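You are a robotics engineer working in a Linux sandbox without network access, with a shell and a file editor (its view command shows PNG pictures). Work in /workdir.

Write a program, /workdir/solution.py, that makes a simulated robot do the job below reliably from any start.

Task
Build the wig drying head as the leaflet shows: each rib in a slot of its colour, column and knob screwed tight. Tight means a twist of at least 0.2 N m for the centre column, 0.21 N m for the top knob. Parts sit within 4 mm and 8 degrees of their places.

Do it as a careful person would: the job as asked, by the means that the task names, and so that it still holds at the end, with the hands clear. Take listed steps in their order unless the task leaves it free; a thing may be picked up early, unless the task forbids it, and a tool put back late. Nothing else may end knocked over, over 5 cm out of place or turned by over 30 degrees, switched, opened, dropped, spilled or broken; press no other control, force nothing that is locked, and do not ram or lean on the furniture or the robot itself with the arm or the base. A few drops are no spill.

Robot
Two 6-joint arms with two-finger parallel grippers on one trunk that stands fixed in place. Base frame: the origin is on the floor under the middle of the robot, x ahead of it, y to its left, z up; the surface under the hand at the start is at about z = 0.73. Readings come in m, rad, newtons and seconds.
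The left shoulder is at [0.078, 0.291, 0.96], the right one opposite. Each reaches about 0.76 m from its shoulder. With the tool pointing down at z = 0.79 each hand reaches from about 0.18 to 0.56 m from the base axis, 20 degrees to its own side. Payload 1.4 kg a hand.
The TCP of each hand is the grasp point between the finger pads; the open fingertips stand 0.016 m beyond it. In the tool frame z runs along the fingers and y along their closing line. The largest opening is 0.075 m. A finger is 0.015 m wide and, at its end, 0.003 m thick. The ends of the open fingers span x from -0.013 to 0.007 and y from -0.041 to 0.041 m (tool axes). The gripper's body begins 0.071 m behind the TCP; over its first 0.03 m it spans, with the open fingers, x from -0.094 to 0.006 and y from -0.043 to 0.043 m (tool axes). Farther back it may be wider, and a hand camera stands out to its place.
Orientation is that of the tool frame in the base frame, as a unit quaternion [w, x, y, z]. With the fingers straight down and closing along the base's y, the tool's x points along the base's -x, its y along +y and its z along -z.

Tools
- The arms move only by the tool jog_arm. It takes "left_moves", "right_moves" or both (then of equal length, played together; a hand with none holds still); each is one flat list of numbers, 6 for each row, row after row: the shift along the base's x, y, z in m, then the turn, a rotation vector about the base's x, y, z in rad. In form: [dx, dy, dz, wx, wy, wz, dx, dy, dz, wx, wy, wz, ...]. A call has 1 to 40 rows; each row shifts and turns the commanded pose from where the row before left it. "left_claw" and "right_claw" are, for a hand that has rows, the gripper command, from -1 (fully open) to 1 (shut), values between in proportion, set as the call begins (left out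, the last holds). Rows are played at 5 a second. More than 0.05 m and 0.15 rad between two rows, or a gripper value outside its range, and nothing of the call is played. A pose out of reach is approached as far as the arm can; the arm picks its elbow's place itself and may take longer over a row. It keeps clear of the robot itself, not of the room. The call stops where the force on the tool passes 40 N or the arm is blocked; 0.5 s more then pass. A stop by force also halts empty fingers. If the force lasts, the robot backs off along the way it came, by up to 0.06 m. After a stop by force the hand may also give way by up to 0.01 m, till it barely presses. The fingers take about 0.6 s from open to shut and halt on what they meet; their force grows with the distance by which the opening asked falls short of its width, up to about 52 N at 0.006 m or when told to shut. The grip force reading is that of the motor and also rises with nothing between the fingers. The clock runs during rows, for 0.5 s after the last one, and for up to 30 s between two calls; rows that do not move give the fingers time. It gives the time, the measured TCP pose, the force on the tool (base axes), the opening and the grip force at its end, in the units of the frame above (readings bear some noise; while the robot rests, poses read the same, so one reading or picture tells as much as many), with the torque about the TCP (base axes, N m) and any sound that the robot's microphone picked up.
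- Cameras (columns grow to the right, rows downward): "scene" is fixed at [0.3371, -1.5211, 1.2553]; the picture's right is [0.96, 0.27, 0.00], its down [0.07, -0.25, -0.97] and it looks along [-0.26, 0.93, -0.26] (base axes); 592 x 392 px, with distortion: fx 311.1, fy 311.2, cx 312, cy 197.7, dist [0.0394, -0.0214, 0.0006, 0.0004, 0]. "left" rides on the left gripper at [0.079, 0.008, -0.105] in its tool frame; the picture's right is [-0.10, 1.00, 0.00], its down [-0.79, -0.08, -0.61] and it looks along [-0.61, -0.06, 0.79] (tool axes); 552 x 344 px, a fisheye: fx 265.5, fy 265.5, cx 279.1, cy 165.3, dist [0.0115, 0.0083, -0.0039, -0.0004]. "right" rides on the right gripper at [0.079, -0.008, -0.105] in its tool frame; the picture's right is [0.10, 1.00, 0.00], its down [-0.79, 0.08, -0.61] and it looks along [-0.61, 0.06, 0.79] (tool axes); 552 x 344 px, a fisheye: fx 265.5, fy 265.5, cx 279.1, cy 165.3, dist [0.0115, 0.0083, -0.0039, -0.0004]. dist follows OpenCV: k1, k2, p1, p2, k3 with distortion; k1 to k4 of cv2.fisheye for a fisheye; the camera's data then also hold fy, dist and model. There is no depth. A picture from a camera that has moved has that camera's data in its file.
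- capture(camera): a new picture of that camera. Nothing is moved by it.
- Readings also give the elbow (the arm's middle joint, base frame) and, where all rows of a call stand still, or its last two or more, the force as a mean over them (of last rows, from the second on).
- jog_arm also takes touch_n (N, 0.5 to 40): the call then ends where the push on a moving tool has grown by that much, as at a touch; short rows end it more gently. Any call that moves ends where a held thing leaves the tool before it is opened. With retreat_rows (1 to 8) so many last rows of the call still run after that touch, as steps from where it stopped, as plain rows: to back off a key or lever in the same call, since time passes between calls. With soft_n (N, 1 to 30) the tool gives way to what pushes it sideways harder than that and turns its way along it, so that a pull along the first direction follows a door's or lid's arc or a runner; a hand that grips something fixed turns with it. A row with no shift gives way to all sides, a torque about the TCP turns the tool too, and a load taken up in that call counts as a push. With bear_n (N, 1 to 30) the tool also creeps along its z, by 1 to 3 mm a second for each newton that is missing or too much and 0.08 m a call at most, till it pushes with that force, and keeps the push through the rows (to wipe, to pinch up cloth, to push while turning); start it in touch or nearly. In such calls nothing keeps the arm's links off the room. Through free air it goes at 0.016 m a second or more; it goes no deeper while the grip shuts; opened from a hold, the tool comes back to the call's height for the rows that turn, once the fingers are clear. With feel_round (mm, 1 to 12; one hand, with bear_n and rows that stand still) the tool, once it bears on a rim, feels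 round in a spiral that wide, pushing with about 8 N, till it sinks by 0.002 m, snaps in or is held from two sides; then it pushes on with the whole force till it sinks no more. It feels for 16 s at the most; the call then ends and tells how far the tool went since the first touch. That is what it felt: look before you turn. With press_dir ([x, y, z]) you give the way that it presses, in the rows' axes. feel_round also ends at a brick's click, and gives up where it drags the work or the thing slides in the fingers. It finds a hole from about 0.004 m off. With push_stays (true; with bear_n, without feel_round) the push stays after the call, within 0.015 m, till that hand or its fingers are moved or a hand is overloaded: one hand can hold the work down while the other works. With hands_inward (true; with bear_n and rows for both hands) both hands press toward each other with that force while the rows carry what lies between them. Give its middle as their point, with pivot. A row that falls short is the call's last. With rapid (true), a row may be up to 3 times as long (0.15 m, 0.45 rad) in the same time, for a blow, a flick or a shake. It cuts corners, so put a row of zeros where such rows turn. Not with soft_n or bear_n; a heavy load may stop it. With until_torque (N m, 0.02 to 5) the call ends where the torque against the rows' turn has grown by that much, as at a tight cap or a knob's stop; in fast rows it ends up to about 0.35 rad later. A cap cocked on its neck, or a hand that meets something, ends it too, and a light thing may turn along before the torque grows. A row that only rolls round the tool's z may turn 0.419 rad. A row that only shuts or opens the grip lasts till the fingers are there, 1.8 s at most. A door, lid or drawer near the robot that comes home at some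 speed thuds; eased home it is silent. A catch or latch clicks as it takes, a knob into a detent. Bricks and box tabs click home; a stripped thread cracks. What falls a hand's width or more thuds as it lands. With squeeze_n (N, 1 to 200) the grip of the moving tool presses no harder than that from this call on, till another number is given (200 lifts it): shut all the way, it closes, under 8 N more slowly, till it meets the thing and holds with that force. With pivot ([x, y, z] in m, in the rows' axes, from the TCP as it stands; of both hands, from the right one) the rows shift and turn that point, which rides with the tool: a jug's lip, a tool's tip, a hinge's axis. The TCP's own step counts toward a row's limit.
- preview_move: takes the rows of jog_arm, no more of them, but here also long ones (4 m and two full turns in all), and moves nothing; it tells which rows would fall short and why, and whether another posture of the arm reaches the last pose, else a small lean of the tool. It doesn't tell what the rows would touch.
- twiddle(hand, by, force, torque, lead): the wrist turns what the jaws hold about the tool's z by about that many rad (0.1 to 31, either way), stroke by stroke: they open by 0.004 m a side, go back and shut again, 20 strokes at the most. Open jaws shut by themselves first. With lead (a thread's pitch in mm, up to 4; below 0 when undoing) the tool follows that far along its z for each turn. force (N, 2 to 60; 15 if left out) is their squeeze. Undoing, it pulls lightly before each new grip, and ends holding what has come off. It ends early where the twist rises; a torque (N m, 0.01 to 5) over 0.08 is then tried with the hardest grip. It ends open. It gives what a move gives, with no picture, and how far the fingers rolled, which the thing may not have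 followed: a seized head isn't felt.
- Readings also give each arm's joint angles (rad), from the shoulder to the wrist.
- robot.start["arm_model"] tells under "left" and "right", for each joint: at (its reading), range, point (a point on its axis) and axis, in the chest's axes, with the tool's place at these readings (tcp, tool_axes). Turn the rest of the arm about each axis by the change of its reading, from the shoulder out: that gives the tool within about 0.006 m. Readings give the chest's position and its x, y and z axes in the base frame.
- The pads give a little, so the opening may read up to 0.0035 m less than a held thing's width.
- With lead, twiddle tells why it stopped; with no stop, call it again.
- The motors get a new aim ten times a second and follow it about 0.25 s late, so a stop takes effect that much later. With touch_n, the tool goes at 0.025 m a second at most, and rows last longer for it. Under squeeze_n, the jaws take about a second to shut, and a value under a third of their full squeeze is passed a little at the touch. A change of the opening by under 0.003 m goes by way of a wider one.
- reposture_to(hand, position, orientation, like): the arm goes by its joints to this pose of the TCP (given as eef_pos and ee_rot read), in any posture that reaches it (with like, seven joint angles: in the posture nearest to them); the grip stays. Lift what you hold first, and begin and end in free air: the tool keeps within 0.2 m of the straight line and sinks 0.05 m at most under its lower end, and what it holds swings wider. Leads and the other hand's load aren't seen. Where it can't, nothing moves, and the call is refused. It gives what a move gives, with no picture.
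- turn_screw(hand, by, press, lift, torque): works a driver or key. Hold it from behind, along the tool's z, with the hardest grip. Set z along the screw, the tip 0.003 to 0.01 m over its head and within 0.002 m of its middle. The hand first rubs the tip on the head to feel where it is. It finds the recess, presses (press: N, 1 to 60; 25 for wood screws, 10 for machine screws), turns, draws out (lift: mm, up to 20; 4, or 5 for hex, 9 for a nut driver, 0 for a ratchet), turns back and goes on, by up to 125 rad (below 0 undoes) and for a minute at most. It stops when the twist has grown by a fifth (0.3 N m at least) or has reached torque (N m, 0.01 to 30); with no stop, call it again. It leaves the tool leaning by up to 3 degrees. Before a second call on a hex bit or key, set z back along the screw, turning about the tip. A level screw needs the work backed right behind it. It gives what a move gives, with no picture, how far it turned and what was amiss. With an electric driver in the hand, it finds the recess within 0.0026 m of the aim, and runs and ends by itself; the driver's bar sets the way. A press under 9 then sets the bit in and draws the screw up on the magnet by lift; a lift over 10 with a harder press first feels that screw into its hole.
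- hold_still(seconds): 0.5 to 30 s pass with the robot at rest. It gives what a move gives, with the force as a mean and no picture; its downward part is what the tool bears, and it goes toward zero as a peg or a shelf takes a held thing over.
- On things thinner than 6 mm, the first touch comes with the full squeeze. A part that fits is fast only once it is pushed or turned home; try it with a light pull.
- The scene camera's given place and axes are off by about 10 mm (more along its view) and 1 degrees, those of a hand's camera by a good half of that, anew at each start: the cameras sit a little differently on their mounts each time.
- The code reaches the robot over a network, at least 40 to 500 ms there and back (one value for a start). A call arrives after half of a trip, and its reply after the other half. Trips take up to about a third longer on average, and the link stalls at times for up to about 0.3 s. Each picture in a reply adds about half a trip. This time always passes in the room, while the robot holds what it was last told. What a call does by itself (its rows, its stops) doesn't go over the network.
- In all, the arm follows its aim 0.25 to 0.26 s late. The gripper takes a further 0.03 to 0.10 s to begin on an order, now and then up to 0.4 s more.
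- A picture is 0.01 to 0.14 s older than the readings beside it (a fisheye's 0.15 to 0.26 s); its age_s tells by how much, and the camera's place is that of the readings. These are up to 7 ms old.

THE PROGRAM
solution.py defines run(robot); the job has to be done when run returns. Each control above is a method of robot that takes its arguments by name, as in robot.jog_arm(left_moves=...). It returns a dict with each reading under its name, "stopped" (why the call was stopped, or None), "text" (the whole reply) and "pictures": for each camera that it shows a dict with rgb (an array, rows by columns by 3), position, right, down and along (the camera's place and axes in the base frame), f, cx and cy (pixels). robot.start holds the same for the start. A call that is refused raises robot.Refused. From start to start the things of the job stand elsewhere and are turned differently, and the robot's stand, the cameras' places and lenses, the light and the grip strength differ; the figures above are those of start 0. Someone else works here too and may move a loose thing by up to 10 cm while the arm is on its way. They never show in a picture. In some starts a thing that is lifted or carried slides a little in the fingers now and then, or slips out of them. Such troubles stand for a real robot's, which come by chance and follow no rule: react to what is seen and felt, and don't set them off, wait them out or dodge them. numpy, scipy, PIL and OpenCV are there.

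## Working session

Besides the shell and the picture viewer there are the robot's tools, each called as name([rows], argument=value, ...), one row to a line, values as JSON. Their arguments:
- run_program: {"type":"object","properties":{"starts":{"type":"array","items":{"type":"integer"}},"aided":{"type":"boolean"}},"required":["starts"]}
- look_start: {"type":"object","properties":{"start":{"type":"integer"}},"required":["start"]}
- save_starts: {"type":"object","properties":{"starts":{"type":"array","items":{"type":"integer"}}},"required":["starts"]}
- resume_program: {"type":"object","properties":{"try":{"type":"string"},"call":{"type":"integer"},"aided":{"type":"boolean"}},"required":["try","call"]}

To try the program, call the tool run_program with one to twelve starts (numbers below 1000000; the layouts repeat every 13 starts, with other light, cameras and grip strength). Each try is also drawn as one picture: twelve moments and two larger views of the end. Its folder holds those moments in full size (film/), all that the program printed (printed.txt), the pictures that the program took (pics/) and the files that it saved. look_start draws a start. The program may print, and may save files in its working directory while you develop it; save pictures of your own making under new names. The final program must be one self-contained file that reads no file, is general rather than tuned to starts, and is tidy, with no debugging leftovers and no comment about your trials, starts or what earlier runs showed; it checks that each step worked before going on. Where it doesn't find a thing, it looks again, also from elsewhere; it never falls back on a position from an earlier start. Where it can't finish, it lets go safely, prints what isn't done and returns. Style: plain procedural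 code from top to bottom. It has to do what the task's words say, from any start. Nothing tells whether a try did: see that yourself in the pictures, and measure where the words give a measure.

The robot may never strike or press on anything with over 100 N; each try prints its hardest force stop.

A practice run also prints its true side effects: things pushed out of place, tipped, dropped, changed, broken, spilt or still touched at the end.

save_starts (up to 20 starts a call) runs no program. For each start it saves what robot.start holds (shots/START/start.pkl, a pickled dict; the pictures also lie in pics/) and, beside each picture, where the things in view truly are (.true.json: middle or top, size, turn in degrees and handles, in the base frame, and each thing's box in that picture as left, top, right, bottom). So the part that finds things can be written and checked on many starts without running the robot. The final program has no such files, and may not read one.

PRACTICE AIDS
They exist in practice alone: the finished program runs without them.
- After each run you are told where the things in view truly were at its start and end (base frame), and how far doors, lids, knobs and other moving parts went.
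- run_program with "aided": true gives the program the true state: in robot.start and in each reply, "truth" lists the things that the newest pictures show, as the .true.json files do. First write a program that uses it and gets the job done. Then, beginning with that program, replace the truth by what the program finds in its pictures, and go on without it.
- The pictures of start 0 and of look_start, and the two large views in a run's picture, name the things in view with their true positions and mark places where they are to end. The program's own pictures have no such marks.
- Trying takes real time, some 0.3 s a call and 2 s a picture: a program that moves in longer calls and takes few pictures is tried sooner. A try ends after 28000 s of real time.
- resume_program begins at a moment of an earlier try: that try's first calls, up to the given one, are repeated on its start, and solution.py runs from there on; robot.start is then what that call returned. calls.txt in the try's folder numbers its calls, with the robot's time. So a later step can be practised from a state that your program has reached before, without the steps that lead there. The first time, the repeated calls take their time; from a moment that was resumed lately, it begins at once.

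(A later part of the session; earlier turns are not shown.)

run_program(starts=[140,141,142,143,144,145,146,147,148,149,150,151], aided=true)

```text
start 140: the program ran to its end; ended at 1688 s after 843 calls; force stops 0; side effects: none; picture: runs/040_start140/film.png
truly, at the start (base frame, m): iron foot middle [0.453, 0.036, 0.786], turned -83.0 degrees; drip dish middle [0.252, 0.173, 0.739], turned -58.0 degrees; neck sleeve middle [0.25, 0.314, 0.75], turned -83.0 degrees; slotted hub middle [0.481, -0.171, 0.743], turned -55.0 degrees; narrow rib middle [0.401, 0.302, 0.8], turned 30.0 degrees; medium rib middle [0.36, 0.383, 0.8], turned 30.0 degrees; wide rib middle [0.387, 0.346, 0.8], turned 30.0 degrees; medium rib middle [0.428, 0.266, 0.8], turned 30.0 degrees; narrow rib middle [0.664, -0.126, 0.8], turned 2.0 degrees; medium rib middle [0.668, -0.081, 0.8], turned 2.0 degrees; wide rib middle [0.676, -0.216, 0.8], turned 2.0 degrees; medium rib middle [0.67, -0.171, 0.8], turned 2.0 degrees; crown ring middle [0.67, -0.338, 0.736], turned -34.0 degrees; centre column middle [0.511, -0.334, 0.791], turned -36.0 degrees; top knob middle [0.248, 0.416, 0.739], turned -53.0 degrees; rib holder middle [0.397, 0.326, 0.739], turned -60.0 degrees
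truly, at the end (base frame, m): iron foot middle [0.329, 0.038, 0.786], turned -70.0 degrees; drip dish middle [0.329, 0.039, 0.755], turned 65.0 degrees; slotted hub middle [0.329, 0.038, 0.817], turned -72.0 degrees; narrow rib middle [0.343, -0.006, 0.868], turned -72.0 degrees; medium rib middle [0.375, 0.015, 0.868], turned -27.0 degrees; wide rib middle [0.276, 0.021, 0.868], turned -163.0 degrees; medium rib middle [0.306, -0.008, 0.868], turned -117.0 degrees; narrow rib middle [0.315, 0.081, 0.868], turned 108.0 degrees; medium rib middle [0.284, 0.061, 0.868], turned 153.0 degrees; wide rib middle [0.382, 0.055, 0.868], turned 18.0 degrees; medium rib middle [0.352, 0.083, 0.868], turned 63.0 degrees; crown ring middle [0.329, 0.038, 0.935], turned 9.0 degrees; centre column middle [0.329, 0.038, 0.891], turned 18.0 degrees; top knob middle [0.329, 0.038, 0.95], turned 51.0 degrees; rib holder middle [0.397, 0.326, 0.739], turned -60.0 degrees
239 the column is tight: 0.31 N m
572 the foot is not to be found
639 seen out of place: purple, yellow, purple
766 the knob is tight: 0.31 N m
827 seen out of place: purple
843 ALL DONE clock 1688

start 141: the program ran to its end; ended at 1444 s after 751 calls; force stops 0; side effects: none; picture: runs/040_start141/film.png
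truly, at the start (base frame, m): iron foot middle [0.474, 0.071, 0.786], turned -71.0 degrees; drip dish middle [0.254, 0.158, 0.739], turned -55.0 degrees; neck sleeve middle [0.28, 0.295, 0.75], turned -69.0 degrees; slotted hub middle [0.477, -0.155, 0.743], turned -66.0 degrees; narrow rib middle [0.393, 0.334, 0.8], turned 9.0 degrees; medium rib middle [0.383, 0.424, 0.8], turned 9.0 degrees; wide rib middle [0.396, 0.38, 0.8], turned 9.0 degrees; medium rib middle [0.405, 0.29, 0.8], turned 9.0 degrees; narrow rib middle [0.662, -0.151, 0.8], turned 57.0 degrees; medium rib middle [0.627, -0.122, 0.8], turned 57.0 degrees; wide rib middle [0.743, -0.191, 0.8], turned 57.0 degrees; medium rib middle [0.703, -0.171, 0.8], turned 57.0 degrees; crown ring middle [0.601, -0.309, 0.736], turned -63.0 degrees; centre column middle [0.52, -0.34, 0.791], turned -22.0 degrees; top knob middle [0.259, 0.396, 0.739], turned -69.0 degrees; rib holder middle [0.397, 0.358, 0.739], turned -81.0 degrees
truly, at the end (base frame, m): iron foot middle [0.313, 0.048, 0.786], turned -68.0 degrees; drip dish middle [0.312, 0.049, 0.755], turned -21.0 degrees; slotted hub middle [0.313, 0.048, 0.817], turned -68.0 degrees; narrow rib middle [0.331, 0.005, 0.868], turned -67.0 degrees; medium rib middle [0.36, 0.028, 0.868], turned -22.0 degrees; wide rib middle [0.365, 0.069, 0.868], turned 22.0 degrees; medium rib middle [0.294, 0.0, 0.868], turned -113.0 degrees; narrow rib middle [0.296, 0.09, 0.868], turned 112.0 degrees; medium rib middle [0.333, 0.094, 0.868], turned 66.0 degrees; wide rib middle [0.262, 0.026, 0.868], turned -158.0 degrees; medium rib middle [0.266, 0.067, 0.868], turned 157.0 degrees; crown ring middle [0.747, -0.375, 0.736], turned -125.0 degrees; centre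 column middle [0.313, 0.048, 0.891], turned 36.0 degrees; top knob middle [0.259, 0.396, 0.739], turned -69.0 degrees; rib holder middle [0.685, -0.157, 0.739], turned -32.0 degrees; rib holder middle [0.397, 0.358, 0.739], turned -81.0 degrees
120 the hub is not where it was
138 the fingers did not close on the hub
147 the fingers did not close on the hub
156 the fingers did not close on the hub
166 the fingers did not close on the hub
170 the hub is not where it was
179 the fingers did not close on the hub
291 the column is tight: 0.31 N m
662 seen out of place: purple, yellow, purple
684 the fingers did not close on the crown
693 the fingers did not close on the crown
697 the crown is not where it was
712 the fingers did not close on the crown
716 the crown is not where it was
731 the fingers did not close on the crown
735 the crown is not where it was
751 the fingers did not close on the crown
751 Traceback (most recent call last):
  File "solution.py", line 2327, in run
    raise RuntimeError('gave up at '+STEPS[k])
RuntimeError: gave up at crown

start 142: the program ran to its end; ended at 1790 s after 842 calls; force stops 0; side effects: none; picture: runs/040_start142/film.png
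truly, at the start (base frame, m): iron foot middle [0.471, 0.046, 0.786], turned -61.0 degrees; drip dish middle [0.254, 0.166, 0.739], turned -84.0 degrees; neck sleeve middle [0.203, 0.28, 0.75], turned -56.0 degrees; slotted hub middle [0.481, -0.171, 0.743], turned -55.0 degrees; narrow rib middle [0.366, 0.315, 0.8], turned 46.0 degrees; medium rib middle [0.305, 0.381, 0.8], turned 46.0 degrees; wide rib middle [0.341, 0.354, 0.8], turned 46.0 degrees; medium rib middle [0.402, 0.287, 0.8], turned 46.0 degrees; narrow rib middle [0.641, -0.111, 0.8], turned 19.0 degrees; medium rib middle [0.631, -0.067, 0.8], turned 19.0 degrees; wide rib middle [0.68, -0.193, 0.8], turned 19.0 degrees; medium rib middle [0.661, -0.152, 0.8], turned 19.0 degrees; crown ring middle [0.702, -0.321, 0.736], turned -90.0 degrees; centre column middle [0.514, -0.342, 0.791], turned -39.0 degrees; top knob middle [0.215, 0.45, 0.739], turned -21.0 degrees; rib holder middle [0.356, 0.336, 0.739], turned -44.0 degrees
truly, at the end (base frame, m): iron foot middle [0.32, 0.038, 0.786], turned -70.0 degrees; drip dish middle [0.319, 0.039, 0.755], turned 26.0 degrees; slotted hub middle [0.32, 0.038, 0.817], turned -72.0 degrees; narrow rib middle [0.334, -0.006, 0.868], turned -72.0 degrees; medium rib middle [0.297, -0.007, 0.868], turned -117.0 degrees; wide rib middle [0.373, 0.055, 0.868], turned 18.0 degrees; medium rib middle [0.365, 0.014, 0.868], turned -28.0 degrees; narrow rib middle [0.306, 0.082, 0.868], turned 107.0 degrees; medium rib middle [0.343, 0.083, 0.868], turned 62.0 degrees; wide rib middle [0.267, 0.02, 0.868], turned -162.0 degrees; medium rib middle [0.275, 0.061, 0.868], turned 153.0 degrees; crown ring middle [0.321, 0.039, 0.935], turned -3.0 degrees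; centre column middle [0.32, 0.038, 0.891], turned 20.0 degrees; top knob middle [0.32, 0.038, 0.95], turned 53.0 degrees; rib holder middle [0.356, 0.336, 0.739], turned -44.0 degrees
272 the column is tight: 0.38 N m
631 seen out of place: purple, yellow, purple
754 the knob is tight: 0.33 N m
826 seen out of place: yellow, pink
842 ALL DONE clock 1790

start 143: the program ran to its end; ended at 2044 s after 991 calls; force stops 0; side effects: none; picture: runs/040_start143/film.png
truly, at the start (base frame, m): iron foot middle [0.476, 0.07, 0.786], turned -19.0 degrees; drip dish middle [0.254, 0.158, 0.739], turned -55.0 degrees; neck sleeve middle [0.234, 0.305, 0.75], turned -81.0 degrees; slotted hub middle [0.471, -0.155, 0.743], turned -39.0 degrees; narrow rib middle [0.359, 0.293, 0.8], turned 20.0 degrees; medium rib middle [0.332, 0.379, 0.8], turned 20.0 degrees; wide rib middle [0.352, 0.339, 0.8], turned 20.0 degrees; medium rib middle [0.379, 0.252, 0.8], turned 20.0 degrees; narrow rib middle [0.721, -0.094, 0.8], turned 43.0 degrees; medium rib middle [0.693, -0.058, 0.8], turned 43.0 degrees; wide rib middle [0.789, -0.153, 0.8], turned 43.0 degrees; medium rib middle [0.755, -0.124, 0.8], turned 43.0 degrees; crown ring middle [0.66, -0.273, 0.736], turned -22.0 degrees; centre column middle [0.519, -0.297, 0.791], turned -68.0 degrees; top knob middle [0.177, 0.419, 0.739], turned -21.0 degrees; rib holder middle [0.358, 0.317, 0.739], turned -70.0 degrees
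truly, at the end (base frame, m): iron foot middle [0.323, 0.039, 0.786], turned -23.0 degrees; drip dish middle [0.322, 0.04, 0.755], turned 56.0 degrees; slotted hub middle [0.323, 0.039, 0.817], turned -26.0 degrees; narrow rib middle [0.364, 0.019, 0.868], turned -25.0 degrees; medium rib middle [0.339, -0.009, 0.868], turned -71.0 degrees; wide rib middle [0.298, -0.011, 0.868], turned -116.0 degrees; medium rib middle [0.37, 0.056, 0.868], turned 19.0 degrees; narrow rib middle [0.282, 0.059, 0.868], turned 153.0 degrees; medium rib middle [0.274, 0.022, 0.868], turned -161.0 degrees; wide rib middle [0.347, 0.089, 0.868], turned 64.0 degrees; medium rib middle [0.306, 0.087, 0.868], turned 109.0 degrees; crown ring middle [0.324, 0.04, 0.935], turned 26.0 degrees; centre column middle [0.323, 0.039, 0.891], turned -15.0 degrees; top knob middle [0.323, 0.039, 0.95], turned 54.0 degrees; rib holder middle [0.358, 0.317, 0.739], turned -70.0 degrees
210 the column is tight: 0.31 N m
599 the purple is not where it was
635 the foot is not to be found
671 the foot is not to be found
707 the foot is not to be found
768 seen out of place: purple
796 seen out of place: pink
922 the knob is tight: 0.34 N m
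975 seen out of place: purple
991 ALL DONE clock 2044

start 144: the program ran to its end; ended at 1529 s after 813 calls; force stops 0; side effects: none; picture: runs/040_start144/film.png
truly, at the start (base frame, m): iron foot middle [0.47, 0.065, 0.786], turned -55.0 degrees; drip dish middle [0.254, 0.158, 0.739], turned -55.0 degrees; neck sleeve middle [0.222, 0.279, 0.75], turned -91.0 degrees; slotted hub middle [0.474, -0.155, 0.743], turned -52.0 degrees; narrow rib middle [0.405, 0.355, 0.8], turned 15.0 degrees; medium rib middle [0.387, 0.443, 0.8], turned 15.0 degrees; wide rib middle [0.404, 0.401, 0.8], turned 15.0 degrees; medium rib middle [0.422, 0.313, 0.8], turned 15.0 degrees; narrow rib middle [0.674, -0.104, 0.8], turned 36.0 degrees; medium rib middle [0.651, -0.064, 0.8], turned 36.0 degrees; wide rib middle [0.735, -0.17, 0.8], turned 36.0 degrees; medium rib middle [0.705, -0.137, 0.8], turned 36.0 degrees; crown ring middle [0.675, -0.329, 0.736], turned -25.0 degrees; centre column middle [0.533, -0.342, 0.791], turned -38.0 degrees; top knob middle [0.219, 0.353, 0.739], turned -38.0 degrees; rib holder middle [0.407, 0.379, 0.739], turned -75.0 degrees
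truly, at the end (base frame, m): iron foot middle [0.32, 0.036, 0.786], turned -71.0 degrees; drip dish middle [0.32, 0.037, 0.755], turned 112.0 degrees; slotted hub middle [0.32, 0.036, 0.817], turned -73.0 degrees; narrow rib middle [0.333, -0.008, 0.868], turned -73.0 degrees; medium rib middle [0.365, 0.012, 0.868], turned -28.0 degrees; wide rib middle [0.374, 0.052, 0.868], turned 17.0 degrees; medium rib middle [0.296, -0.009, 0.868], turned -118.0 degrees; narrow rib middle [0.307, 0.08, 0.868], turned 107.0 degrees; medium rib middle [0.344, 0.081, 0.868], turned 61.0 degrees; wide rib middle [0.266, 0.02, 0.868], turned -163.0 degrees; medium rib middle [0.275, 0.061, 0.868], turned 152.0 degrees; crown ring middle [0.321, 0.037, 0.935], turned 25.0 degrees; centre column middle [0.32, 0.036, 0.891], turned 30.0 degrees; top knob middle [0.32, 0.036, 0.95], turned 47.0 degrees; rib holder middle [0.407, 0.379, 0.739], turned -75.0 degrees
31 the foot is not where it was
222 the column is tight: 0.32 N m
595 seen out of place: purple, purple, pink
723 the knob is tight: 0.32 N m
797 seen out of place: purple, pink
813 ALL DONE clock 1529

start 145: the program ran to its end; ended at 1587 s after 843 calls; force stops 0; side effects: none; picture: runs/040_start145/film.png
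truly, at the start (base frame, m): iron foot middle [0.483, 0.034, 0.786], turned -93.0 degrees; drip dish middle [0.254, 0.158, 0.739], turned -55.0 degrees; neck sleeve middle [0.2, 0.288, 0.75], turned -57.0 degrees; slotted hub middle [0.473, -0.158, 0.743], turned -56.0 degrees; narrow rib middle [0.365, 0.289, 0.8], turned 27.0 degrees; medium rib middle [0.329, 0.372, 0.8], turned 27.0 degrees; wide rib middle [0.353, 0.334, 0.8], turned 27.0 degrees; medium rib middle [0.389, 0.251, 0.8], turned 27.0 degrees; narrow rib middle [0.653, -0.11, 0.8], turned 42.0 degrees; medium rib middle [0.626, -0.073, 0.8], turned 42.0 degrees; wide rib middle [0.721, -0.17, 0.8], turned 42.0 degrees; medium rib middle [0.687, -0.14, 0.8], turned 42.0 degrees; crown ring middle [0.714, -0.309, 0.736], turned -24.0 degrees; centre column middle [0.542, -0.311, 0.791], turned -22.0 degrees; top knob middle [0.273, 0.465, 0.739], turned -85.0 degrees; rib holder middle [0.362, 0.313, 0.739], turned -63.0 degrees
truly, at the end (base frame, m): iron foot middle [0.314, 0.043, 0.786], turned -116.0 degrees; drip dish middle [0.314, 0.041, 0.755], turned -157.0 degrees; slotted hub middle [0.314, 0.043, 0.817], turned -117.0 degrees; narrow rib middle [0.294, 0.002, 0.868], turned -118.0 degrees; medium rib middle [0.363, 0.059, 0.868], turned 18.0 degrees; wide rib middle [0.364, 0.018, 0.868], turned -27.0 degrees; medium rib middle [0.33, -0.006, 0.868], turned -72.0 degrees; narrow rib middle [0.335, 0.084, 0.868], turned 63.0 degrees; medium rib middle [0.266, 0.027, 0.868], turned -162.0 degrees; wide rib middle [0.265, 0.068, 0.868], turned 153.0 degrees; medium rib middle [0.299, 0.091, 0.868], turned 108.0 degrees; crown ring middle [0.315, 0.044, 0.935], turned 73.0 degrees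; centre column middle [0.314, 0.043, 0.891], turned 47.0 degrees; top knob middle [0.314, 0.043, 0.95], turned 151.0 degrees; rib holder middle [0.362, 0.312, 0.739], turned -63.0 degrees
23 the foot is not where it was
219 the column is tight: 0.33 N m
567 the purple is not where it was
623 seen out of place: purple, pink
654 out of the right arm's reach
656 out of the right arm's reach
754 the knob is tight: 0.32 N m
827 seen out of place: purple, pink
843 ALL DONE clock 1587

start 146: the program ran to its end; ended at 1767 s after 853 calls; force stops 0; side effects: none; picture: runs/040_start146/film.png
truly, at the start (base frame, m): iron foot middle [0.47, 0.065, 0.786], turned -55.0 degrees; drip dish middle [0.254, 0.158, 0.739], turned -55.0 degrees; neck sleeve middle [0.279, 0.298, 0.75], turned -91.0 degrees; slotted hub middle [0.497, -0.158, 0.743], turned -67.0 degrees; narrow rib middle [0.395, 0.33, 0.8], turned 5.0 degrees; medium rib middle [0.391, 0.421, 0.8], turned 5.0 degrees; wide rib middle [0.4, 0.376, 0.8], turned 5.0 degrees; medium rib middle [0.404, 0.286, 0.8], turned 5.0 degrees; narrow rib middle [0.693, -0.122, 0.8], turned 47.0 degrees; medium rib middle [0.663, -0.088, 0.8], turned 47.0 degrees; wide rib middle [0.766, -0.176, 0.8], turned 47.0 degrees; medium rib middle [0.73, -0.149, 0.8], turned 47.0 degrees; crown ring middle [0.603, -0.322, 0.736], turned -51.0 degrees; centre column middle [0.507, -0.323, 0.791], turned -80.0 degrees; top knob middle [0.257, 0.357, 0.739], turned -33.0 degrees; rib holder middle [0.401, 0.354, 0.739], turned -85.0 degrees
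truly, at the end (base frame, m): iron foot middle [0.324, 0.038, 0.786], turned -69.0 degrees; drip dish middle [0.323, 0.038, 0.755], turned 130.0 degrees; slotted hub middle [0.324, 0.038, 0.817], turned -72.0 degrees; narrow rib middle [0.339, -0.005, 0.868], turned -72.0 degrees; medium rib middle [0.301, -0.008, 0.868], turned -117.0 degrees; wide rib middle [0.376, 0.056, 0.868], turned 19.0 degrees; medium rib middle [0.369, 0.015, 0.868], turned -27.0 degrees; narrow rib middle [0.309, 0.081, 0.868], turned 108.0 degrees; medium rib middle [0.347, 0.084, 0.868], turned 64.0 degrees; wide rib middle [0.271, 0.02, 0.868], turned -162.0 degrees; medium rib middle [0.278, 0.06, 0.868], turned 153.0 degrees; crown ring middle [0.323, 0.037, 0.935], turned -3.0 degrees; centre column middle [0.324, 0.038, 0.891], turned -12.0 degrees; top knob middle [0.324, 0.038, 0.95], turned -158.0 degrees; rib holder middle [0.401, 0.354, 0.739], turned -85.0 degrees
115 the hub has slipped from the fingers
232 the column is tight: 0.33 N m
612 seen out of place: yellow, purple, yellow, purple
739 the knob is tight: 0.32 N m
811 seen out of place: purple, yellow
837 seen out of place: purple
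853 ALL DONE clock 1766

start 147: the program ran to its end; ended at 1536 s after 777 calls; force stops 0; side effects: none; picture: runs/040_start147/film.png
truly, at the start (base frame, m): iron foot middle [0.47, 0.065, 0.786], turned -55.0 degrees; drip dish middle [0.254, 0.158, 0.739], turned -55.0 degrees; neck sleeve middle [0.254, 0.333, 0.75], turned -79.0 degrees; slotted hub middle [0.494, -0.153, 0.743], turned -80.0 degrees; narrow rib middle [0.368, 0.333, 0.8], turned 14.0 degrees; medium rib middle [0.351, 0.422, 0.8], turned 14.0 degrees; wide rib middle [0.367, 0.379, 0.8], turned 14.0 degrees; medium rib middle [0.384, 0.291, 0.8], turned 14.0 degrees; narrow rib middle [0.701, -0.089, 0.8], turned 17.0 degrees; medium rib middle [0.692, -0.045, 0.8], turned 17.0 degrees; wide rib middle [0.737, -0.172, 0.8], turned 17.0 degrees; medium rib middle [0.719, -0.131, 0.8], turned 17.0 degrees; crown ring middle [0.636, -0.301, 0.736], turned -73.0 degrees; centre column middle [0.506, -0.274, 0.791], turned -20.0 degrees; top knob middle [0.223, 0.397, 0.739], turned -20.0 degrees; rib holder middle [0.37, 0.357, 0.739], turned -76.0 degrees
truly, at the end (base frame, m): iron foot middle [0.327, 0.041, 0.786], turned -67.0 degrees; drip dish middle [0.326, 0.043, 0.755], turned -154.0 degrees; slotted hub middle [0.327, 0.041, 0.817], turned -68.0 degrees; narrow rib middle [0.345, -0.001, 0.868], turned -68.0 degrees; medium rib middle [0.374, 0.022, 0.868], turned -23.0 degrees; wide rib middle [0.379, 0.062, 0.868], turned 22.0 degrees; medium rib middle [0.307, -0.005, 0.868], turned -113.0 degrees; narrow rib middle [0.31, 0.084, 0.868], turned 111.0 degrees; medium rib middle [0.281, 0.061, 0.868], turned 157.0 degrees; wide rib middle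 [0.276, 0.02, 0.868], turned -158.0 degrees; medium rib middle [0.347, 0.088, 0.868], turned 67.0 degrees; crown ring middle [0.328, 0.042, 0.935], turned -31.0 degrees; centre column middle [0.327, 0.041, 0.891], turned 38.0 degrees; top knob middle [0.327, 0.041, 0.95], turned 75.0 degrees; rib holder middle [0.37, 0.357, 0.739], turned -76.0 degrees
196 the column is tight: 0.31 N m
538 seen out of place: yellow, purple
564 seen out of place: purple
690 the knob is tight: 0.33 N m
740 the foot is not to be found
777 ALL DONE clock 1536

start 148: the program ran to its end; ended at 1576 s after 760 calls; force stops 0; side effects: none; picture: runs/040_start148/film.png
truly, at the start (base frame, m): iron foot middle [0.474, 0.033, 0.786], turned -73.0 degrees; drip dish middle [0.254, 0.158, 0.739], turned -55.0 degrees; neck sleeve middle [0.247, 0.286, 0.75], turned -45.0 degrees; slotted hub middle [0.481, -0.171, 0.743], turned -55.0 degrees; narrow rib middle [0.373, 0.326, 0.8], turned 9.0 degrees; medium rib middle [0.364, 0.416, 0.8], turned 9.0 degrees; wide rib middle [0.376, 0.372, 0.8], turned 9.0 degrees; medium rib middle [0.385, 0.282, 0.8], turned 9.0 degrees; narrow rib middle [0.687, -0.088, 0.8], turned 16.0 degrees; medium rib middle [0.679, -0.044, 0.8], turned 16.0 degrees; wide rib middle [0.721, -0.172, 0.8], turned 16.0 degrees; medium rib middle [0.704, -0.13, 0.8], turned 16.0 degrees; crown ring middle [0.648, -0.334, 0.736], turned -70.0 degrees; centre column middle [0.506, -0.3, 0.791], turned -46.0 degrees; top knob middle [0.223, 0.408, 0.739], turned -30.0 degrees; rib holder middle [0.377, 0.349, 0.739], turned -81.0 degrees
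truly, at the end (base frame, m): iron foot middle [0.324, 0.047, 0.786], turned -68.0 degrees; drip dish middle [0.323, 0.047, 0.755], turned -157.0 degrees; neck sleeve middle [0.323, 0.047, 0.784], turned 36.0 degrees; slotted hub middle [0.323, 0.046, 0.817], turned -71.0 degrees; narrow rib middle [0.339, 0.003, 0.868], turned -71.0 degrees; medium rib middle [0.301, 0.001, 0.868], turned -116.0 degrees; wide rib middle [0.376, 0.065, 0.868], turned 19.0 degrees; medium rib middle [0.369, 0.024, 0.868], turned -26.0 degrees; narrow rib middle [0.308, 0.09, 0.868], turned 109.0 degrees; medium rib middle [0.277, 0.068, 0.868], turned 154.0 degrees; wide rib middle [0.271, 0.028, 0.868], turned -160.0 degrees; medium rib middle [0.345, 0.093, 0.868], turned 64.0 degrees; crown ring middle [0.324, 0.047, 0.935], turned -31.0 degrees; centre column middle [0.324, 0.047, 0.891], turned 7.0 degrees; top knob middle [0.324, 0.047, 0.95], turned -159.0 degrees; rib holder middle [0.377, 0.349, 0.739], turned -81.0 degrees
207 the column is tight: 0.32 N m
557 seen out of place: purple, pink
687 the knob is tight: 0.32 N m
744 seen out of place: purple
760 ALL DONE clock 1576

start 149: the program ran to its end; ended at 1819 s after 823 calls; force stops 0; side effects: none; picture: runs/040_start149/film.png
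truly, at the start (base frame, m): iron foot middle [0.457, 0.05, 0.786], turned -90.0 degrees; drip dish middle [0.254, 0.158, 0.739], turned -55.0 degrees; neck sleeve middle [0.232, 0.325, 0.75], turned -22.0 degrees; slotted hub middle [0.474, -0.139, 0.743], turned -91.0 degrees; narrow rib middle [0.418, 0.256, 0.8], turned 68.0 degrees; medium rib middle [0.337, 0.294, 0.8], turned 68.0 degrees; wide rib middle [0.38, 0.282, 0.8], turned 68.0 degrees; medium rib middle [0.462, 0.244, 0.8], turned 68.0 degrees; narrow rib middle [0.702, -0.096, 0.8], turned 14.0 degrees; medium rib middle [0.696, -0.051, 0.8], turned 14.0 degrees; wide rib middle [0.734, -0.181, 0.8], turned 14.0 degrees; medium rib middle [0.718, -0.138, 0.8], turned 14.0 degrees; crown ring middle [0.682, -0.328, 0.736], turned -21.0 degrees; centre column middle [0.544, -0.334, 0.791], turned -69.0 degrees; top knob middle [0.264, 0.423, 0.739], turned -55.0 degrees; rib holder middle [0.4, 0.272, 0.739], turned -22.0 degrees
truly, at the end (base frame, m): iron foot middle [0.306, 0.028, 0.786], turned -73.0 degrees; drip dish middle [0.306, 0.028, 0.755], turned -124.0 degrees; slotted hub middle [0.306, 0.028, 0.817], turned -76.0 degrees; narrow rib middle [0.317, -0.017, 0.868], turned -77.0 degrees; medium rib middle [0.349, 0.001, 0.868], turned -31.0 degrees; wide rib middle [0.36, 0.041, 0.868], turned 14.0 degrees; medium rib middle [0.28, -0.016, 0.868], turned -121.0 degrees; narrow rib middle [0.295, 0.073, 0.868], turned 103.0 degrees; medium rib middle [0.263, 0.054, 0.868], turned 148.0 degrees; wide rib middle [0.252, 0.015, 0.868], turned -166.0 degrees; medium rib middle [0.333, 0.071, 0.868], turned 59.0 degrees; crown ring middle [0.307, 0.029, 0.935], turned 18.0 degrees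; centre column middle [0.306, 0.028, 0.891], turned -3.0 degrees; top knob middle [0.306, 0.028, 0.95], turned 172.0 degrees; rib holder middle [0.4, 0.272, 0.739], turned -22.0 degrees
205 the column is tight: 0.34 N m
577 seen out of place: purple, pink
603 seen out of place: yellow
734 the knob is tight: 0.32 N m
807 seen out of place: purple, purple
823 ALL DONE clock 1819

start 150: the program ran to its end; ended at 1883 s after 839 calls; force stops 0; side effects: none; picture: runs/040_start150/film.png
truly, at the start (base frame, m): iron foot middle [0.47, 0.065, 0.786], turned -55.0 degrees; drip dish middle [0.254, 0.158, 0.739], turned -55.0 degrees; neck sleeve middle [0.235, 0.344, 0.75], turned -20.0 degrees; slotted hub middle [0.48, -0.16, 0.743], turned -55.0 degrees; narrow rib middle [0.412, 0.28, 0.8], turned 64.0 degrees; medium rib middle [0.333, 0.324, 0.8], turned 64.0 degrees; wide rib middle [0.376, 0.309, 0.8], turned 64.0 degrees; medium rib middle [0.454, 0.264, 0.8], turned 64.0 degrees; narrow rib middle [0.669, -0.119, 0.8], turned 34.0 degrees; medium rib middle [0.648, -0.079, 0.8], turned 34.0 degrees; wide rib middle [0.728, -0.188, 0.8], turned 34.0 degrees; medium rib middle [0.699, -0.153, 0.8], turned 34.0 degrees; crown ring middle [0.637, -0.344, 0.736], turned -63.0 degrees; centre column middle [0.549, -0.32, 0.791], turned -67.0 degrees; top knob middle [0.297, 0.431, 0.739], turned -86.0 degrees; rib holder middle [0.395, 0.297, 0.739], turned -26.0 degrees
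truly, at the end (base frame, m): iron foot middle [0.325, 0.035, 0.786], turned -70.0 degrees; drip dish middle [0.325, 0.035, 0.755], turned -157.0 degrees; slotted hub middle [0.325, 0.035, 0.817], turned -72.0 degrees; narrow rib middle [0.339, -0.009, 0.868], turned -72.0 degrees; medium rib middle [0.37, 0.012, 0.868], turned -27.0 degrees; wide rib middle [0.379, 0.052, 0.868], turned 18.0 degrees; medium rib middle [0.302, -0.01, 0.868], turned -117.0 degrees; narrow rib middle [0.311, 0.078, 0.868], turned 108.0 degrees; medium rib middle [0.348, 0.08, 0.868], turned 62.0 degrees; wide rib middle [0.272, 0.017, 0.868], turned -163.0 degrees; medium rib middle [0.28, 0.058, 0.868], turned 153.0 degrees; crown ring middle [0.325, 0.035, 0.935], turned -33.0 degrees; centre column middle [0.325, 0.035, 0.891], turned 1.0 degrees; top knob middle [0.325, 0.035, 0.95], turned 131.0 degrees; rib holder middle [0.395, 0.297, 0.739], turned -26.0 degrees
21 the foot is not where it was
214 the column is tight: 0.32 N m
546 the foot is not to be found
624 seen out of place: purple, purple
747 the knob is tight: 0.33 N m
823 seen out of place: pink
839 ALL DONE clock 1882

start 151: the program ran to its end; ended at 2194 s after 986 calls; force stops 0; side effects: none; picture: runs/040_start151/film.png
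truly, at the start (base frame, m): iron foot middle [0.47, 0.065, 0.786], turned -55.0 degrees; drip dish middle [0.254, 0.158, 0.739], turned -55.0 degrees; neck sleeve middle [0.181, 0.249, 0.75], turned -37.0 degrees; slotted hub middle [0.488, -0.155, 0.743], turned -57.0 degrees; narrow rib middle [0.336, 0.334, 0.8], turned 7.0 degrees; medium rib middle [0.331, 0.424, 0.8], turned 7.0 degrees; wide rib middle [0.341, 0.38, 0.8], turned 7.0 degrees; medium rib middle [0.346, 0.29, 0.8], turned 7.0 degrees; narrow rib middle [0.685, -0.114, 0.8], turned 45.0 degrees; medium rib middle [0.656, -0.079, 0.8], turned 45.0 degrees; wide rib middle [0.756, -0.17, 0.8], turned 45.0 degrees; medium rib middle [0.72, -0.142, 0.8], turned 45.0 degrees; crown ring middle [0.655, -0.298, 0.736], turned -88.0 degrees; centre column middle [0.523, -0.34, 0.791], turned -51.0 degrees; top knob middle [0.23, 0.466, 0.739], turned -70.0 degrees; rib holder middle [0.341, 0.358, 0.739], turned -83.0 degrees
truly, at the end (base frame, m): iron foot middle [0.337, 0.042, 0.786], turned -69.0 degrees; drip dish middle [0.337, 0.043, 0.755], turned 54.0 degrees; slotted hub middle [0.337, 0.042, 0.817], turned -71.0 degrees; narrow rib middle [0.353, -0.001, 0.868], turned -71.0 degrees; medium rib middle [0.315, -0.004, 0.868], turned -116.0 degrees; wide rib middle [0.39, 0.061, 0.868], turned 19.0 degrees; medium rib middle [0.383, 0.02, 0.868], turned -25.0 degrees; narrow rib middle [0.322, 0.086, 0.868], turned 109.0 degrees; medium rib middle [0.359, 0.088, 0.868], turned 64.0 degrees; wide rib middle [0.285, 0.024, 0.868], turned -161.0 degrees; medium rib middle [0.292, 0.064, 0.868], turned 154.0 degrees; crown ring middle [0.338, 0.042, 0.935], turned -48.0 degrees; centre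 column middle [0.337, 0.042, 0.891], turned 17.0 degrees; top knob middle [0.337, 0.042, 0.95], turned 164.0 degrees; rib holder middle [0.341, 0.357, 0.739], turned -83.0 degrees
224 the column is tight: 0.31 N m
586 the foot is not to be found
681 seen out of place: yellow, purple, pink
819 the knob is tight: 0.32 N m
865 the foot is not to be found
901 the foot is not to be found
937 the foot is not to be found
986 ALL DONE clock 2194
```

```bash
cd /workdir; cat lg.sh lg2.sh lg3.sh; python3 q1.py 40 | cut -c1-330; for d in runs/040_*; do echo $d; grep "LEANS\|TOPPLE\|topple" $d/log.txt | cut -c1-150; done
```

```text
#!/bin/bash
# lg.sh run from to [width]
d=$(ls -d /workdir/runs/$(printf %03d ${1%%_*})_*$([[ $1 == *_* ]] && echo start${1##*_}) | head -1)
grep -v "^  File\|^    [a-z~^]\|^$" $d/log.txt | awk -v a=$2 -v b=$3 '$1>=a && $1<=b' | sed -E 's/ \| (left|right) joints allow[^|]*//g; s/(left|right) joints allow[^|]*//; s/; (pu|ye|pi)[0-9]+\b//g; s/ +/ /g; s/jog_arm //' | cut -c1-${4:-170}
#!/bin/bash
# very compact log: lg2.sh run from to [width]
./lg.sh $1 $2 $3 400 | sed -E 's/; (hold|knob|crow|dish|slee|colu|foot) [0-9]+( e\[[^]]*\])?//g; s/fing [0-9]+; //; s/\.[0-9]* /  /g; s/\.[0-9]*\]/]/g; s/ +/ /g; s/\[ /[/g' | grep -v "> \(pick\|close_in\|watch\|install\|let_go\)" | cut -c1-${4:-100}
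#!/bin/bash
./lg.sh $1 $2 $3 600 | grep -v "File\|standing\| want" | sed -E 's/; (hold|knob|crow|slee|colu|hub|purp|pink|yell|dish|foot) [0-9]+( e\[[^]]*\])?//g; s/fing [0-9]+; //; s/\.[0-9]* /  /g; s/\.[0-9]*\]/]/g; s/ +/ /g; s/\[ /[/g; s/hand out of reach, approached as far as the arm can//' | cut -c1-${4:-150}
040_start140 hub-foot -2 -0.3 0.4 -0.2 -0.1 0.0 -0.1 -0.2 0.4 | 4@327(rib):-0/1 4@331(rib):3/3 4@364(rib):-0/0 0@450(rib):-3/3 0@473(rib):0/0 4@527(rib):-5/5 3@527(rib):-5/5 5@539(rib):5/5 5@614(rib):-0/0 4@628(rib):-0/0 3@635(rib):0/0 7@789(last):6/5 7@823(last):-0/0
040_start141 hub-foot 0 0.6 -0.0 -0.0 -0.4 0.0 0.9 1.3 1.3 | 0@580(rib):-5/5 7@594(rib):-5/5 5@607(rib):5/5 7@626(rib):1/1 7@633(rib):0/0 0@642(rib):-2/1 0@651(rib):-0/0 5@658(rib):1/0
040_start142 hub-foot -2 -0.3 -1.0 -0.2 -0.1 -0.3 -0.1 0.7 -0.1 | 6@552(rib):5/5 7@566(rib):5/5 6@566(rib):1/0 4@578(rib):5/5 5@578(rib):4/4 7@597(rib):-1/0 7@606(rib):1/2 7@613(rib):0/0 4@613(rib):1/1 5@613(rib):4/5 4@620(rib):-0/0 5@634(rib):-1/0 0@773(last):5/5 6@787(last):-6/5 0@808(last):1/1 0@815(last):-0/0 6@829(last):1/1
040_start143 hub-foot -3 -0.0 0.8 0.3 0.4 -0.0 0.1 -0.6 -0.5 | 2@250(rib):1/1 2@254(rib):0/0 1@400(rib):1/1 1@404(rib):1/0 6@461(rib):5/5 2@500(rib):-4/5 4@514(rib):-6/5 3@514(rib):-5/5 5@526(rib):-5/5 6@545(rib):-1/0 3@568(rib):-0/0 2@575(rib):-0/0 4@589(rib):-1/1 4@598(rib):-1/0 6@764(rib):4/3 5@764(rib):1/1 5@771(rib):-0/0 6@
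040_start144 hub-foot -2 -0.4 -0.1 -0.5 -0.1 -0.4 -0.9 -0.5 -0.1 | 3@381(rib):0/1 3@385(rib):1/0 3@514(rib):-5/5 6@528(rib):4/4 5@540(rib):5/5 3@559(rib):-0/0 5@573(rib):1/1 5@582(rib):0/0 6@591(rib):2/1 6@598(rib):0/0 7@742(last):4/5 6@754(last):-6/5 7@775(last):-0/0 6@800(last):-0/0
040_start145 hub-foot -1 0.8 0.1 0.4 0.1 -0.1 -0.6 -0.0 0.4 | 6@261(rib):5/5 5@296(rib):-1/1 5@300(rib):-1/0 0@439(rib):1/1 0@442(rib):1/0 7@508(rib):-5/5 6@508(rib):-1/0 7@523(rib):-0/0 6@523(rib):5/5 0@536(rib):6/5 1@536(rib):5/4 0@566(rib):1/0 1@603(rib):1/1 1@612(rib):0/0 6@619(rib):-0/0 6@773(last):4/5 7@786(last):6/5 7@807
040_start146 hub-foot -3 1.0 -0.1 1.1 0.4 1.0 1.3 0.7 0.4 | 4@350(rib):0/1 4@354(rib):0/0 7@414(rib):-0/1 7@418(rib):-0/0 1@467(rib):0/1 1@471(rib):0/0 0@519(rib):5/5 4@533(rib):5/5 5@533(rib):5/5 7@545(rib):5/5 0@564(rib):1/2 0@571(rib):-0/0 7@578(rib):-0/0 4@594(rib):0/0 5@615(rib):-0/0 7@760(last):4/5 4@772(last):5/5 7@791(la
040_start147 hub-foot -1 1.0 0.9 -0.0 -0.0 -0.3 -0.4 0.4 -0.4 | 3@349(rib):2/1 3@353(rib):0/0 1@401(rib):1/1 1@405(rib):0/0 3@474(rib):-5/5 4@492(rib):-5/5 4@520(rib):-1/0 3@534(rib):-1/0 3@541(rib):-4/4 3@560(rib):-1/0
040_start148 hub-foot -3 1.1 0.4 0.7 0.8 -0.1 0.4 0.1 -0.0 | 5@247(rib):0/1 5@251(rib):-0/0 4@329(rib):-0/1 4@333(rib):-0/0 7@396(rib):-1/2 7@400(rib):-0/0 3@492(rib):-5/5 5@506(rib):4/5 5@518(rib):-0/0 6@518(rib):-5/5 3@537(rib):-0/0 6@560(rib):-1/0 0@709(last):-1/2 0@721(last):1/0 5@721(last):-5/5 5@740(last):-0/1 5@747(last):
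040_start149 hub-foot -3 -0.2 -1.0 -0.4 -1.0 -0.2 -0.1 -0.4 0.4 | 5@255(rib):-1/1 5@259(rib):-1/0 4@333(rib):-1/1 4@337(rib):-0/0 3@374(rib):0/1 3@378(rib):-0/0 7@401(rib):-1/1 7@405(rib):0/0 1@491(rib):1/1 1@494(rib):1/0 3@508(rib):4/5 6@522(rib):4/5 0@535(rib):-5/5 3@565(rib):1/0 6@573(rib):-0/0 0@599(rib):-1/1 0@606(rib):0/0 
040_start150 hub-foot -2 -0.3 -0.1 -0.5 -0.1 0.0 -0.1 0.7 -0.1 | 4@327(rib):0/1 4@331(rib):0/0 3@364(rib):0/1 3@368(rib):0/0 3@491(rib):4/4 7@503(rib):5/5 3@558(rib):4/5 7@613(rib):0/0 3@620(rib):-0/0 6@771(last):5/5 6@819(last):1/1 6@826(last):1/0
040_start151 hub-foot -2 1.1 0.4 0.7 0.4 -0.1 -0.0 0.1 0.4 | 5@303(rib):-2/4 5@322(rib):-5/5 4@355(rib):-1/1 4@534(rib):0/0 6@534(rib):-4/5 0@547(rib):-4/5 0@644(rib):2/1 0@653(rib):1/0 5@661(rib):-1/1 5@670(rib):-0/0 6@677(rib):0/1 6@684(rib):0/0
runs/040_start140
 505 1050 TOPPLE 1 purple 1
 511 1061 topple failed the purple is not where it was
 511 1061 TOPPLE 4 yellow -1
 524 1078 TOPPLE 5 purple 1
 596 1220 LEANS [-0.  -0.3 -0.4  4.7  4.7 -4.8  0.3 -0. ] true [0, 0, 0, 0, 5, 5, 0, 5] unseen []
 651 1302 LEANS [-0.  -0.2 -0.3 -0.  -0.1  0.3  0.2  0.1] true [0, 0, 0, 0, 0, 0, 0, 0] unseen []
 768 1581 TOPPLE 7 purple 1
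 784 1602 TOPPLE 2 pink 1
 792 1614 topple failed the pink is not where it was
 813 1647 LEANS [-0.1 -0.2 -0.  -0.1 -0.   0.2  0.3 -4.7] true [0, 0, 0, 5, 0, 0, 0, 0] unseen []
 839 1681 LEANS [-0.1 -0.1 -0.1 -0.2 -0.1  0.   0.2  0. ] true [0, 0, 0, 0, 0, 0, 0, 0] unseen []
runs/040_start141
 563 1139 TOPPLE 0 yellow -1
 577 1162 TOPPLE 7 purple -1
 589 1183 TOPPLE 5 purple 1
 616 1224 LEANS [-4.9 -0.1  0.   0.   0.2 -4.8 -0.   4.4] true [5, 0, 0, 5, 0, 0, 0, 5] unseen []
 674 1312 LEANS [-0.1 -0.1 -0.1  0.   0.2  0.2  0.  -0.1] true [0, 0, 0, 0, 0, 0, 0, 0] unseen []
runs/040_start142
 535 1203 TOPPLE 6 pink 1
 549 1230 TOPPLE 7 purple 1
 561 1249 TOPPLE 4 yellow 1
 587 1294 LEANS [-0.1 -0.1 -0.1 -0.1 -4.5 -3.8 -0.2 -4.4] true [0, 5, 0, 0, 5, 0, 0, 4] unseen []
 643 1382 LEANS [-0.1 -0.1 -0.1 -0.1  0.2  0.2 -0.  -0.1] true [0, 0, 0, 0, 0, 0, 0, 0] unseen []
 756 1659 TOPPLE 0 yellow 1
 770 1678 TOPPLE 6 pink -1
 796 1717 LEANS [-4.4  0.1  0.  -0.   0.1 -0.   4.7  0.1] true [5, 0, 0, 0, 0, 0, 5, 0] unseen []
 838 1782 LEANS [-0.1  0.   0.1 -0.   0.  -0.  -0.6 -0.1] true [0, 0, 0, 0, 0, 0, 1, 0] unseen []
runs/040_start143
 483 1072 TOPPLE 2 pink -1
 495 1098 TOPPLE 4 yellow -1
 509 1121 TOPPLE 5 purple -1
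 535 1164 LEANS [ 0.1  0.2  4.5  4.6  4.6  4.6 -4.7 -0.1] true [0, 0, 5, 0, 5, 5, 5, 5] unseen []
 752 1585 LEANS [ 0.  -4.3  0.1  0.2  0.3 -0.9 -0.  -0. ] true [0, 0, 0, 0, 0, 5, 0, 0] unseen []
 780 1625 LEANS [-0.   0.1 -2.9  0.1  0.2 -0.1 -0.  -0.1] true [0, 0, 3, 0, 0, 0, 0, 0] unseen []
 808 1664 LEANS [-0.1  0.  -0.   0.2  0.3 -0.2 -0.2 -0.1] true [0, 0, 0, 0, 0, 0, 0, 0] unseen []
 924 1943 TOPPLE 7 purple 1
 936 1961 TOPPLE 4 yellow 1
 940 1968 topple failed the yellow is not where it was
 961 2001 LEANS [ 0.  -0.1  0.   0.1  0.  -0.1 -0.1 -4.3] true [0, 0, 0, 0, 0, 0, 0, 5] unseen []
 987 2036 LEANS [ 0.  -0.1 -0.   0.1  0.2 -0.2 -0.2  0.1] true [0, 0, 0, 0, 0, 0, 0, 0] unseen []
runs/040_start144
 497 1004 TOPPLE 3 purple -1
 509 1020 TOPPLE 6 pink 1
 523 1038 TOPPLE 5 purple 1
 549 1070 LEANS [-0.1 -0.  -0.1  4.5  0.1 -4.5 -3.8  0.1] true [0, 0, 0, 0, 0, 5, 4, 5] unseen []
 607 1143 LEANS [-0.1 -0.  -0.2 -0.1  0.1  0.1 -0.   0.1] true [0, 0, 0, 0, 0, 0, 0, 0] unseen []
 725 1411 TOPPLE 7 purple 1
 739 1430 TOPPLE 6 pink -1
 763 1462 LEANS [-0.1 -0.1 -0.1 -0.1 -0.  -0.   4.6 -4.4] true [0, 0, 0, 5, 0, 0, 5, 0] unseen []
 809 1522 LEANS [-0.2 -0.1  0.1 -0.2 -0.   0.1  0.3  0.1] true [0, 0, 0, 0, 0, 0, 0, 0] unseen []
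runs/040_start145
 489  971 TOPPLE 7 purple -1
 503  990 TOPPLE 6 pink 1
 518 1009 TOPPLE 0 yellow 1
 545 1047 LEANS [-4.5 -3.3  0.1 -0.5  0.  -0.1 -4.5  0.2] true [5, 0, 0, 4, 0, 0, 5, 0] unseen []
 591 1114 LEANS [-0.2 -3.6  0.  -0.2 -0.   0.  -4.8 -0.1] true [0, 0, 0, 4, 0, 0, 5, 0] unseen []
 635 1177 LEANS [-0.1  0.1 -0.   0.1 -0.   0.   0.   0. ] true [0, 0, 0, 0, 0, 0, 0, 0] unseen []
 756 1467 TOPPLE 6 pink 1
 768 1483 TOPPLE 7 purple 1
 795 1521 LEANS [-0.1 -0.  -0.1 -0.2 -0.   0.  -4.6 -4.7] true [0, 0, 0, 0, 0, 5, 5, 0] unseen []
 839 1579 LEANS [-0.   0.1  0.2 -0.1 -0.   0.   0.1 -0.1] true [0, 0, 0, 0, 0, 0, 0, 0] unseen []
runs/040_start146
 498 1109 TOPPLE 0 yellow 1
 514 1135 TOPPLE 4 yellow 1
 528 1156 TOPPLE 7 purple 1
 554 1197 LEANS [-4.4  0.1 -0.   0.  -4.5 -4.6 -0.1 -4.7] true [5, 5, 0, 0, 5, 0, 0, 5] unseen []
 624 1307 LEANS [-0.   0.   0.1  0.   0.1 -0.1 -0.   0. ] true [0, 0, 0, 0, 0, 0, 0, 0] unseen []
 741 1602 TOPPLE 7 purple 1
 755 1623 TOPPLE 4 yellow 1
 781 1663 LEANS [-0.2 -0.1 -0.  -0.  -4.6 -0.1 -0.2 -4.7] true [0, 5, 0, 0, 5, 0, 0, 0] unseen []
 823 1723 LEANS [-0.1 -0.  -0.1 -0.   0.  -0.1 -0.1  3.7] true [0, 4, 0, 0, 0, 0, 0, 0] unseen []
 849 1757 LEANS [-0.3 -0.2 -0.1  0.2  0.1  0.1 -0.1 -0.4] true [0, 0, 0, 0, 0, 0, 0, 0] unseen []
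runs/040_start147
 457  940 TOPPLE 3 purple -1
 469  956 TOPPLE 1 purple -1
 477  970 topple failed the purple is not where it was
 477  970 TOPPLE 4 yellow -1
 507 1015 LEANS [-0.2 -0.  -0.   4.5  4.6  0.  -0.1  0.1] true [0, 0, 0, 0, 5, 0, 0, 5] unseen []
 550 1074 LEANS [-0.1 -0.1 -0.1  3.8  0.1  0.2  0.1  0.1] true [0, 0, 0, 0, 0, 0, 0, 4] unseen []
 576 1110 LEANS [-0.1 -0.1 -0.1 -0.2  0.1  0.2  0.1  0.1] true [0, 0, 0, 0, 0, 0, 0, 0] unseen []
 692 1381 TOPPLE 1 purple -1
 696 1389 topple failed the purple is not where it was
 696 1389 TOPPLE 6 pink 1
 704 1404 topple failed the pink is not where it was
 773 1528 LEANS [-0.2 -0.  -0.2 -0.1  0.   0.4  0.1  0. ] true [0, 0, 0, 0, 0, 0, 0, 0] unseen []
runs/040_start148
 477 1034 TOPPLE 3 purple -1
 489 1052 TOPPLE 5 purple 1
 501 1072 TOPPLE 6 pink -1
 527 1113 LEANS [-0.1 -0.  -0.1  4.5  0.2 -0.   4.6 -0.1] true [0, 0, 0, 0, 0, 0, 5, 5] unseen []
 569 1176 LEANS [ 0.  -0.2 -0.2  0.   0.1  0.  -0.1 -0.1] true [0, 0, 0, 0, 0, 0, 0, 0] unseen []
 689 1468 TOPPLE 0 yellow -1
 704 1492 TOPPLE 5 purple -1
 730 1530 LEANS [-0.1  0.  -0.1  0.   0.2  4.7  0.  -0.1] true [0, 0, 0, 0, 0, 5, 0, 0] unseen []
 756 1568 LEANS [-0.1 -0.  -0.2 -0.   0.3  0.2 -0.  -0.1] true [0, 0, 0, 0, 0, 0, 0, 0] unseen []
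runs/040_start149
 491 1130 TOPPLE 7 purple 1
 503 1153 TOPPLE 2 pink 1
 519 1184 TOPPLE 4 yellow -1
 544 1230 LEANS [ 0.3  0.2 -4.7 -0.  -0.3 -0.3 -0.1 -4.4] true [5, 0, 0, 0, 0, 0, 5, 5] unseen []
 589 1313 LEANS [ 0.2  0.1  0.  -0.1  4.5 -0.1 -0.3  0.1] true [5, 0, 0, 0, 0, 0, 0, 0] unseen []
 615 1366 LEANS [ 0.2  0.2  0.  -0.  -0.1 -0.  -0.1  0. ] true [0, 0, 0, 0, 0, 0, 0, 0] unseen []
 736 1674 TOPPLE 3 purple 1
 750 1696 TOPPLE 7 purple -1
 777 1742 LEANS [ 0.1  0.1  0.1 -4.8 -0.4  0.   0.1  4.4] true [0, 0, 0, 5, 0, 0, 0, 5] unseen []
 819 1810 LEANS [ 0.   0.2  0.1 -0.1 -0.3 -0.  -0.2  0.2] true [0, 0, 0, 0, 0, 0, 0, 0] unseen []
runs/040_start150
 474 1089 TOPPLE 3 purple 1
 486 1110 TOPPLE 7 purple 1
 500 1133 TOPPLE 2 pink -1
 506 1146 topple failed the pink is not where it was
 594 1364 LEANS [-0.  -0.  -0.3 -4.7 -0.   0.1  0.2 -4.6] true [0, 0, 0, 5, 0, 5, 0, 0] unseen []
 636 1435 LEANS [-0.1 -0.2 -0.2  0.   0.1  0.1  0.2  0.1] true [0, 0, 0, 0, 0, 0, 0, 0] unseen []
 749 1729 TOPPLE 1 purple 1
 753 1737 topple failed the purple is not where it was
 753 1737 TOPPLE 6 pink 1
 807 1832 LEANS [-0.2 -0.7 -0.  -0.3  0.   0.3 -4.3  0.2] true [0, 0, 0, 0, 0, 0, 5, 0] unseen []
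 835 1874 LEANS [-0.2 -0.1 -0.1 -0.1  0.1  0.1 -0.   0.1] true [0, 0, 0, 0, 0, 0, 0, 0] unseen []
runs/040_start151
 516 1224 TOPPLE 6 pink -1
 531 1250 TOPPLE 0 yellow -1
 544 1271 TOPPLE 2 pink 1
 550 1287 topple failed the pink is not where it was
 634 1479 LEANS [ 4.8 -0.   0.2  0.   0.   4.8  4.5 -0. ] true [5, 0, 0, 0, 0, 0, 5, 5] unseen []
 693 1570 LEANS [-0.   0.  -0.  -0.2 -0.  -0.1 -0.2 -0.1] true [0, 0, 0, 0, 0, 0, 0, 0] unseen []
 821 1888 TOPPLE 1 purple 1
 825 1896 topple failed the purple is not where it was
 825 1896 TOPPLE 2 pink 1
 829 1902 topple failed the pink is not where it was
 982 2186 LEANS [ 0.1  0.2 -0.  -0.2 -0.   0.1  0.1  0.2] true [0, 0, 0, 0, 0, 0, 0, 0] unseen []
```

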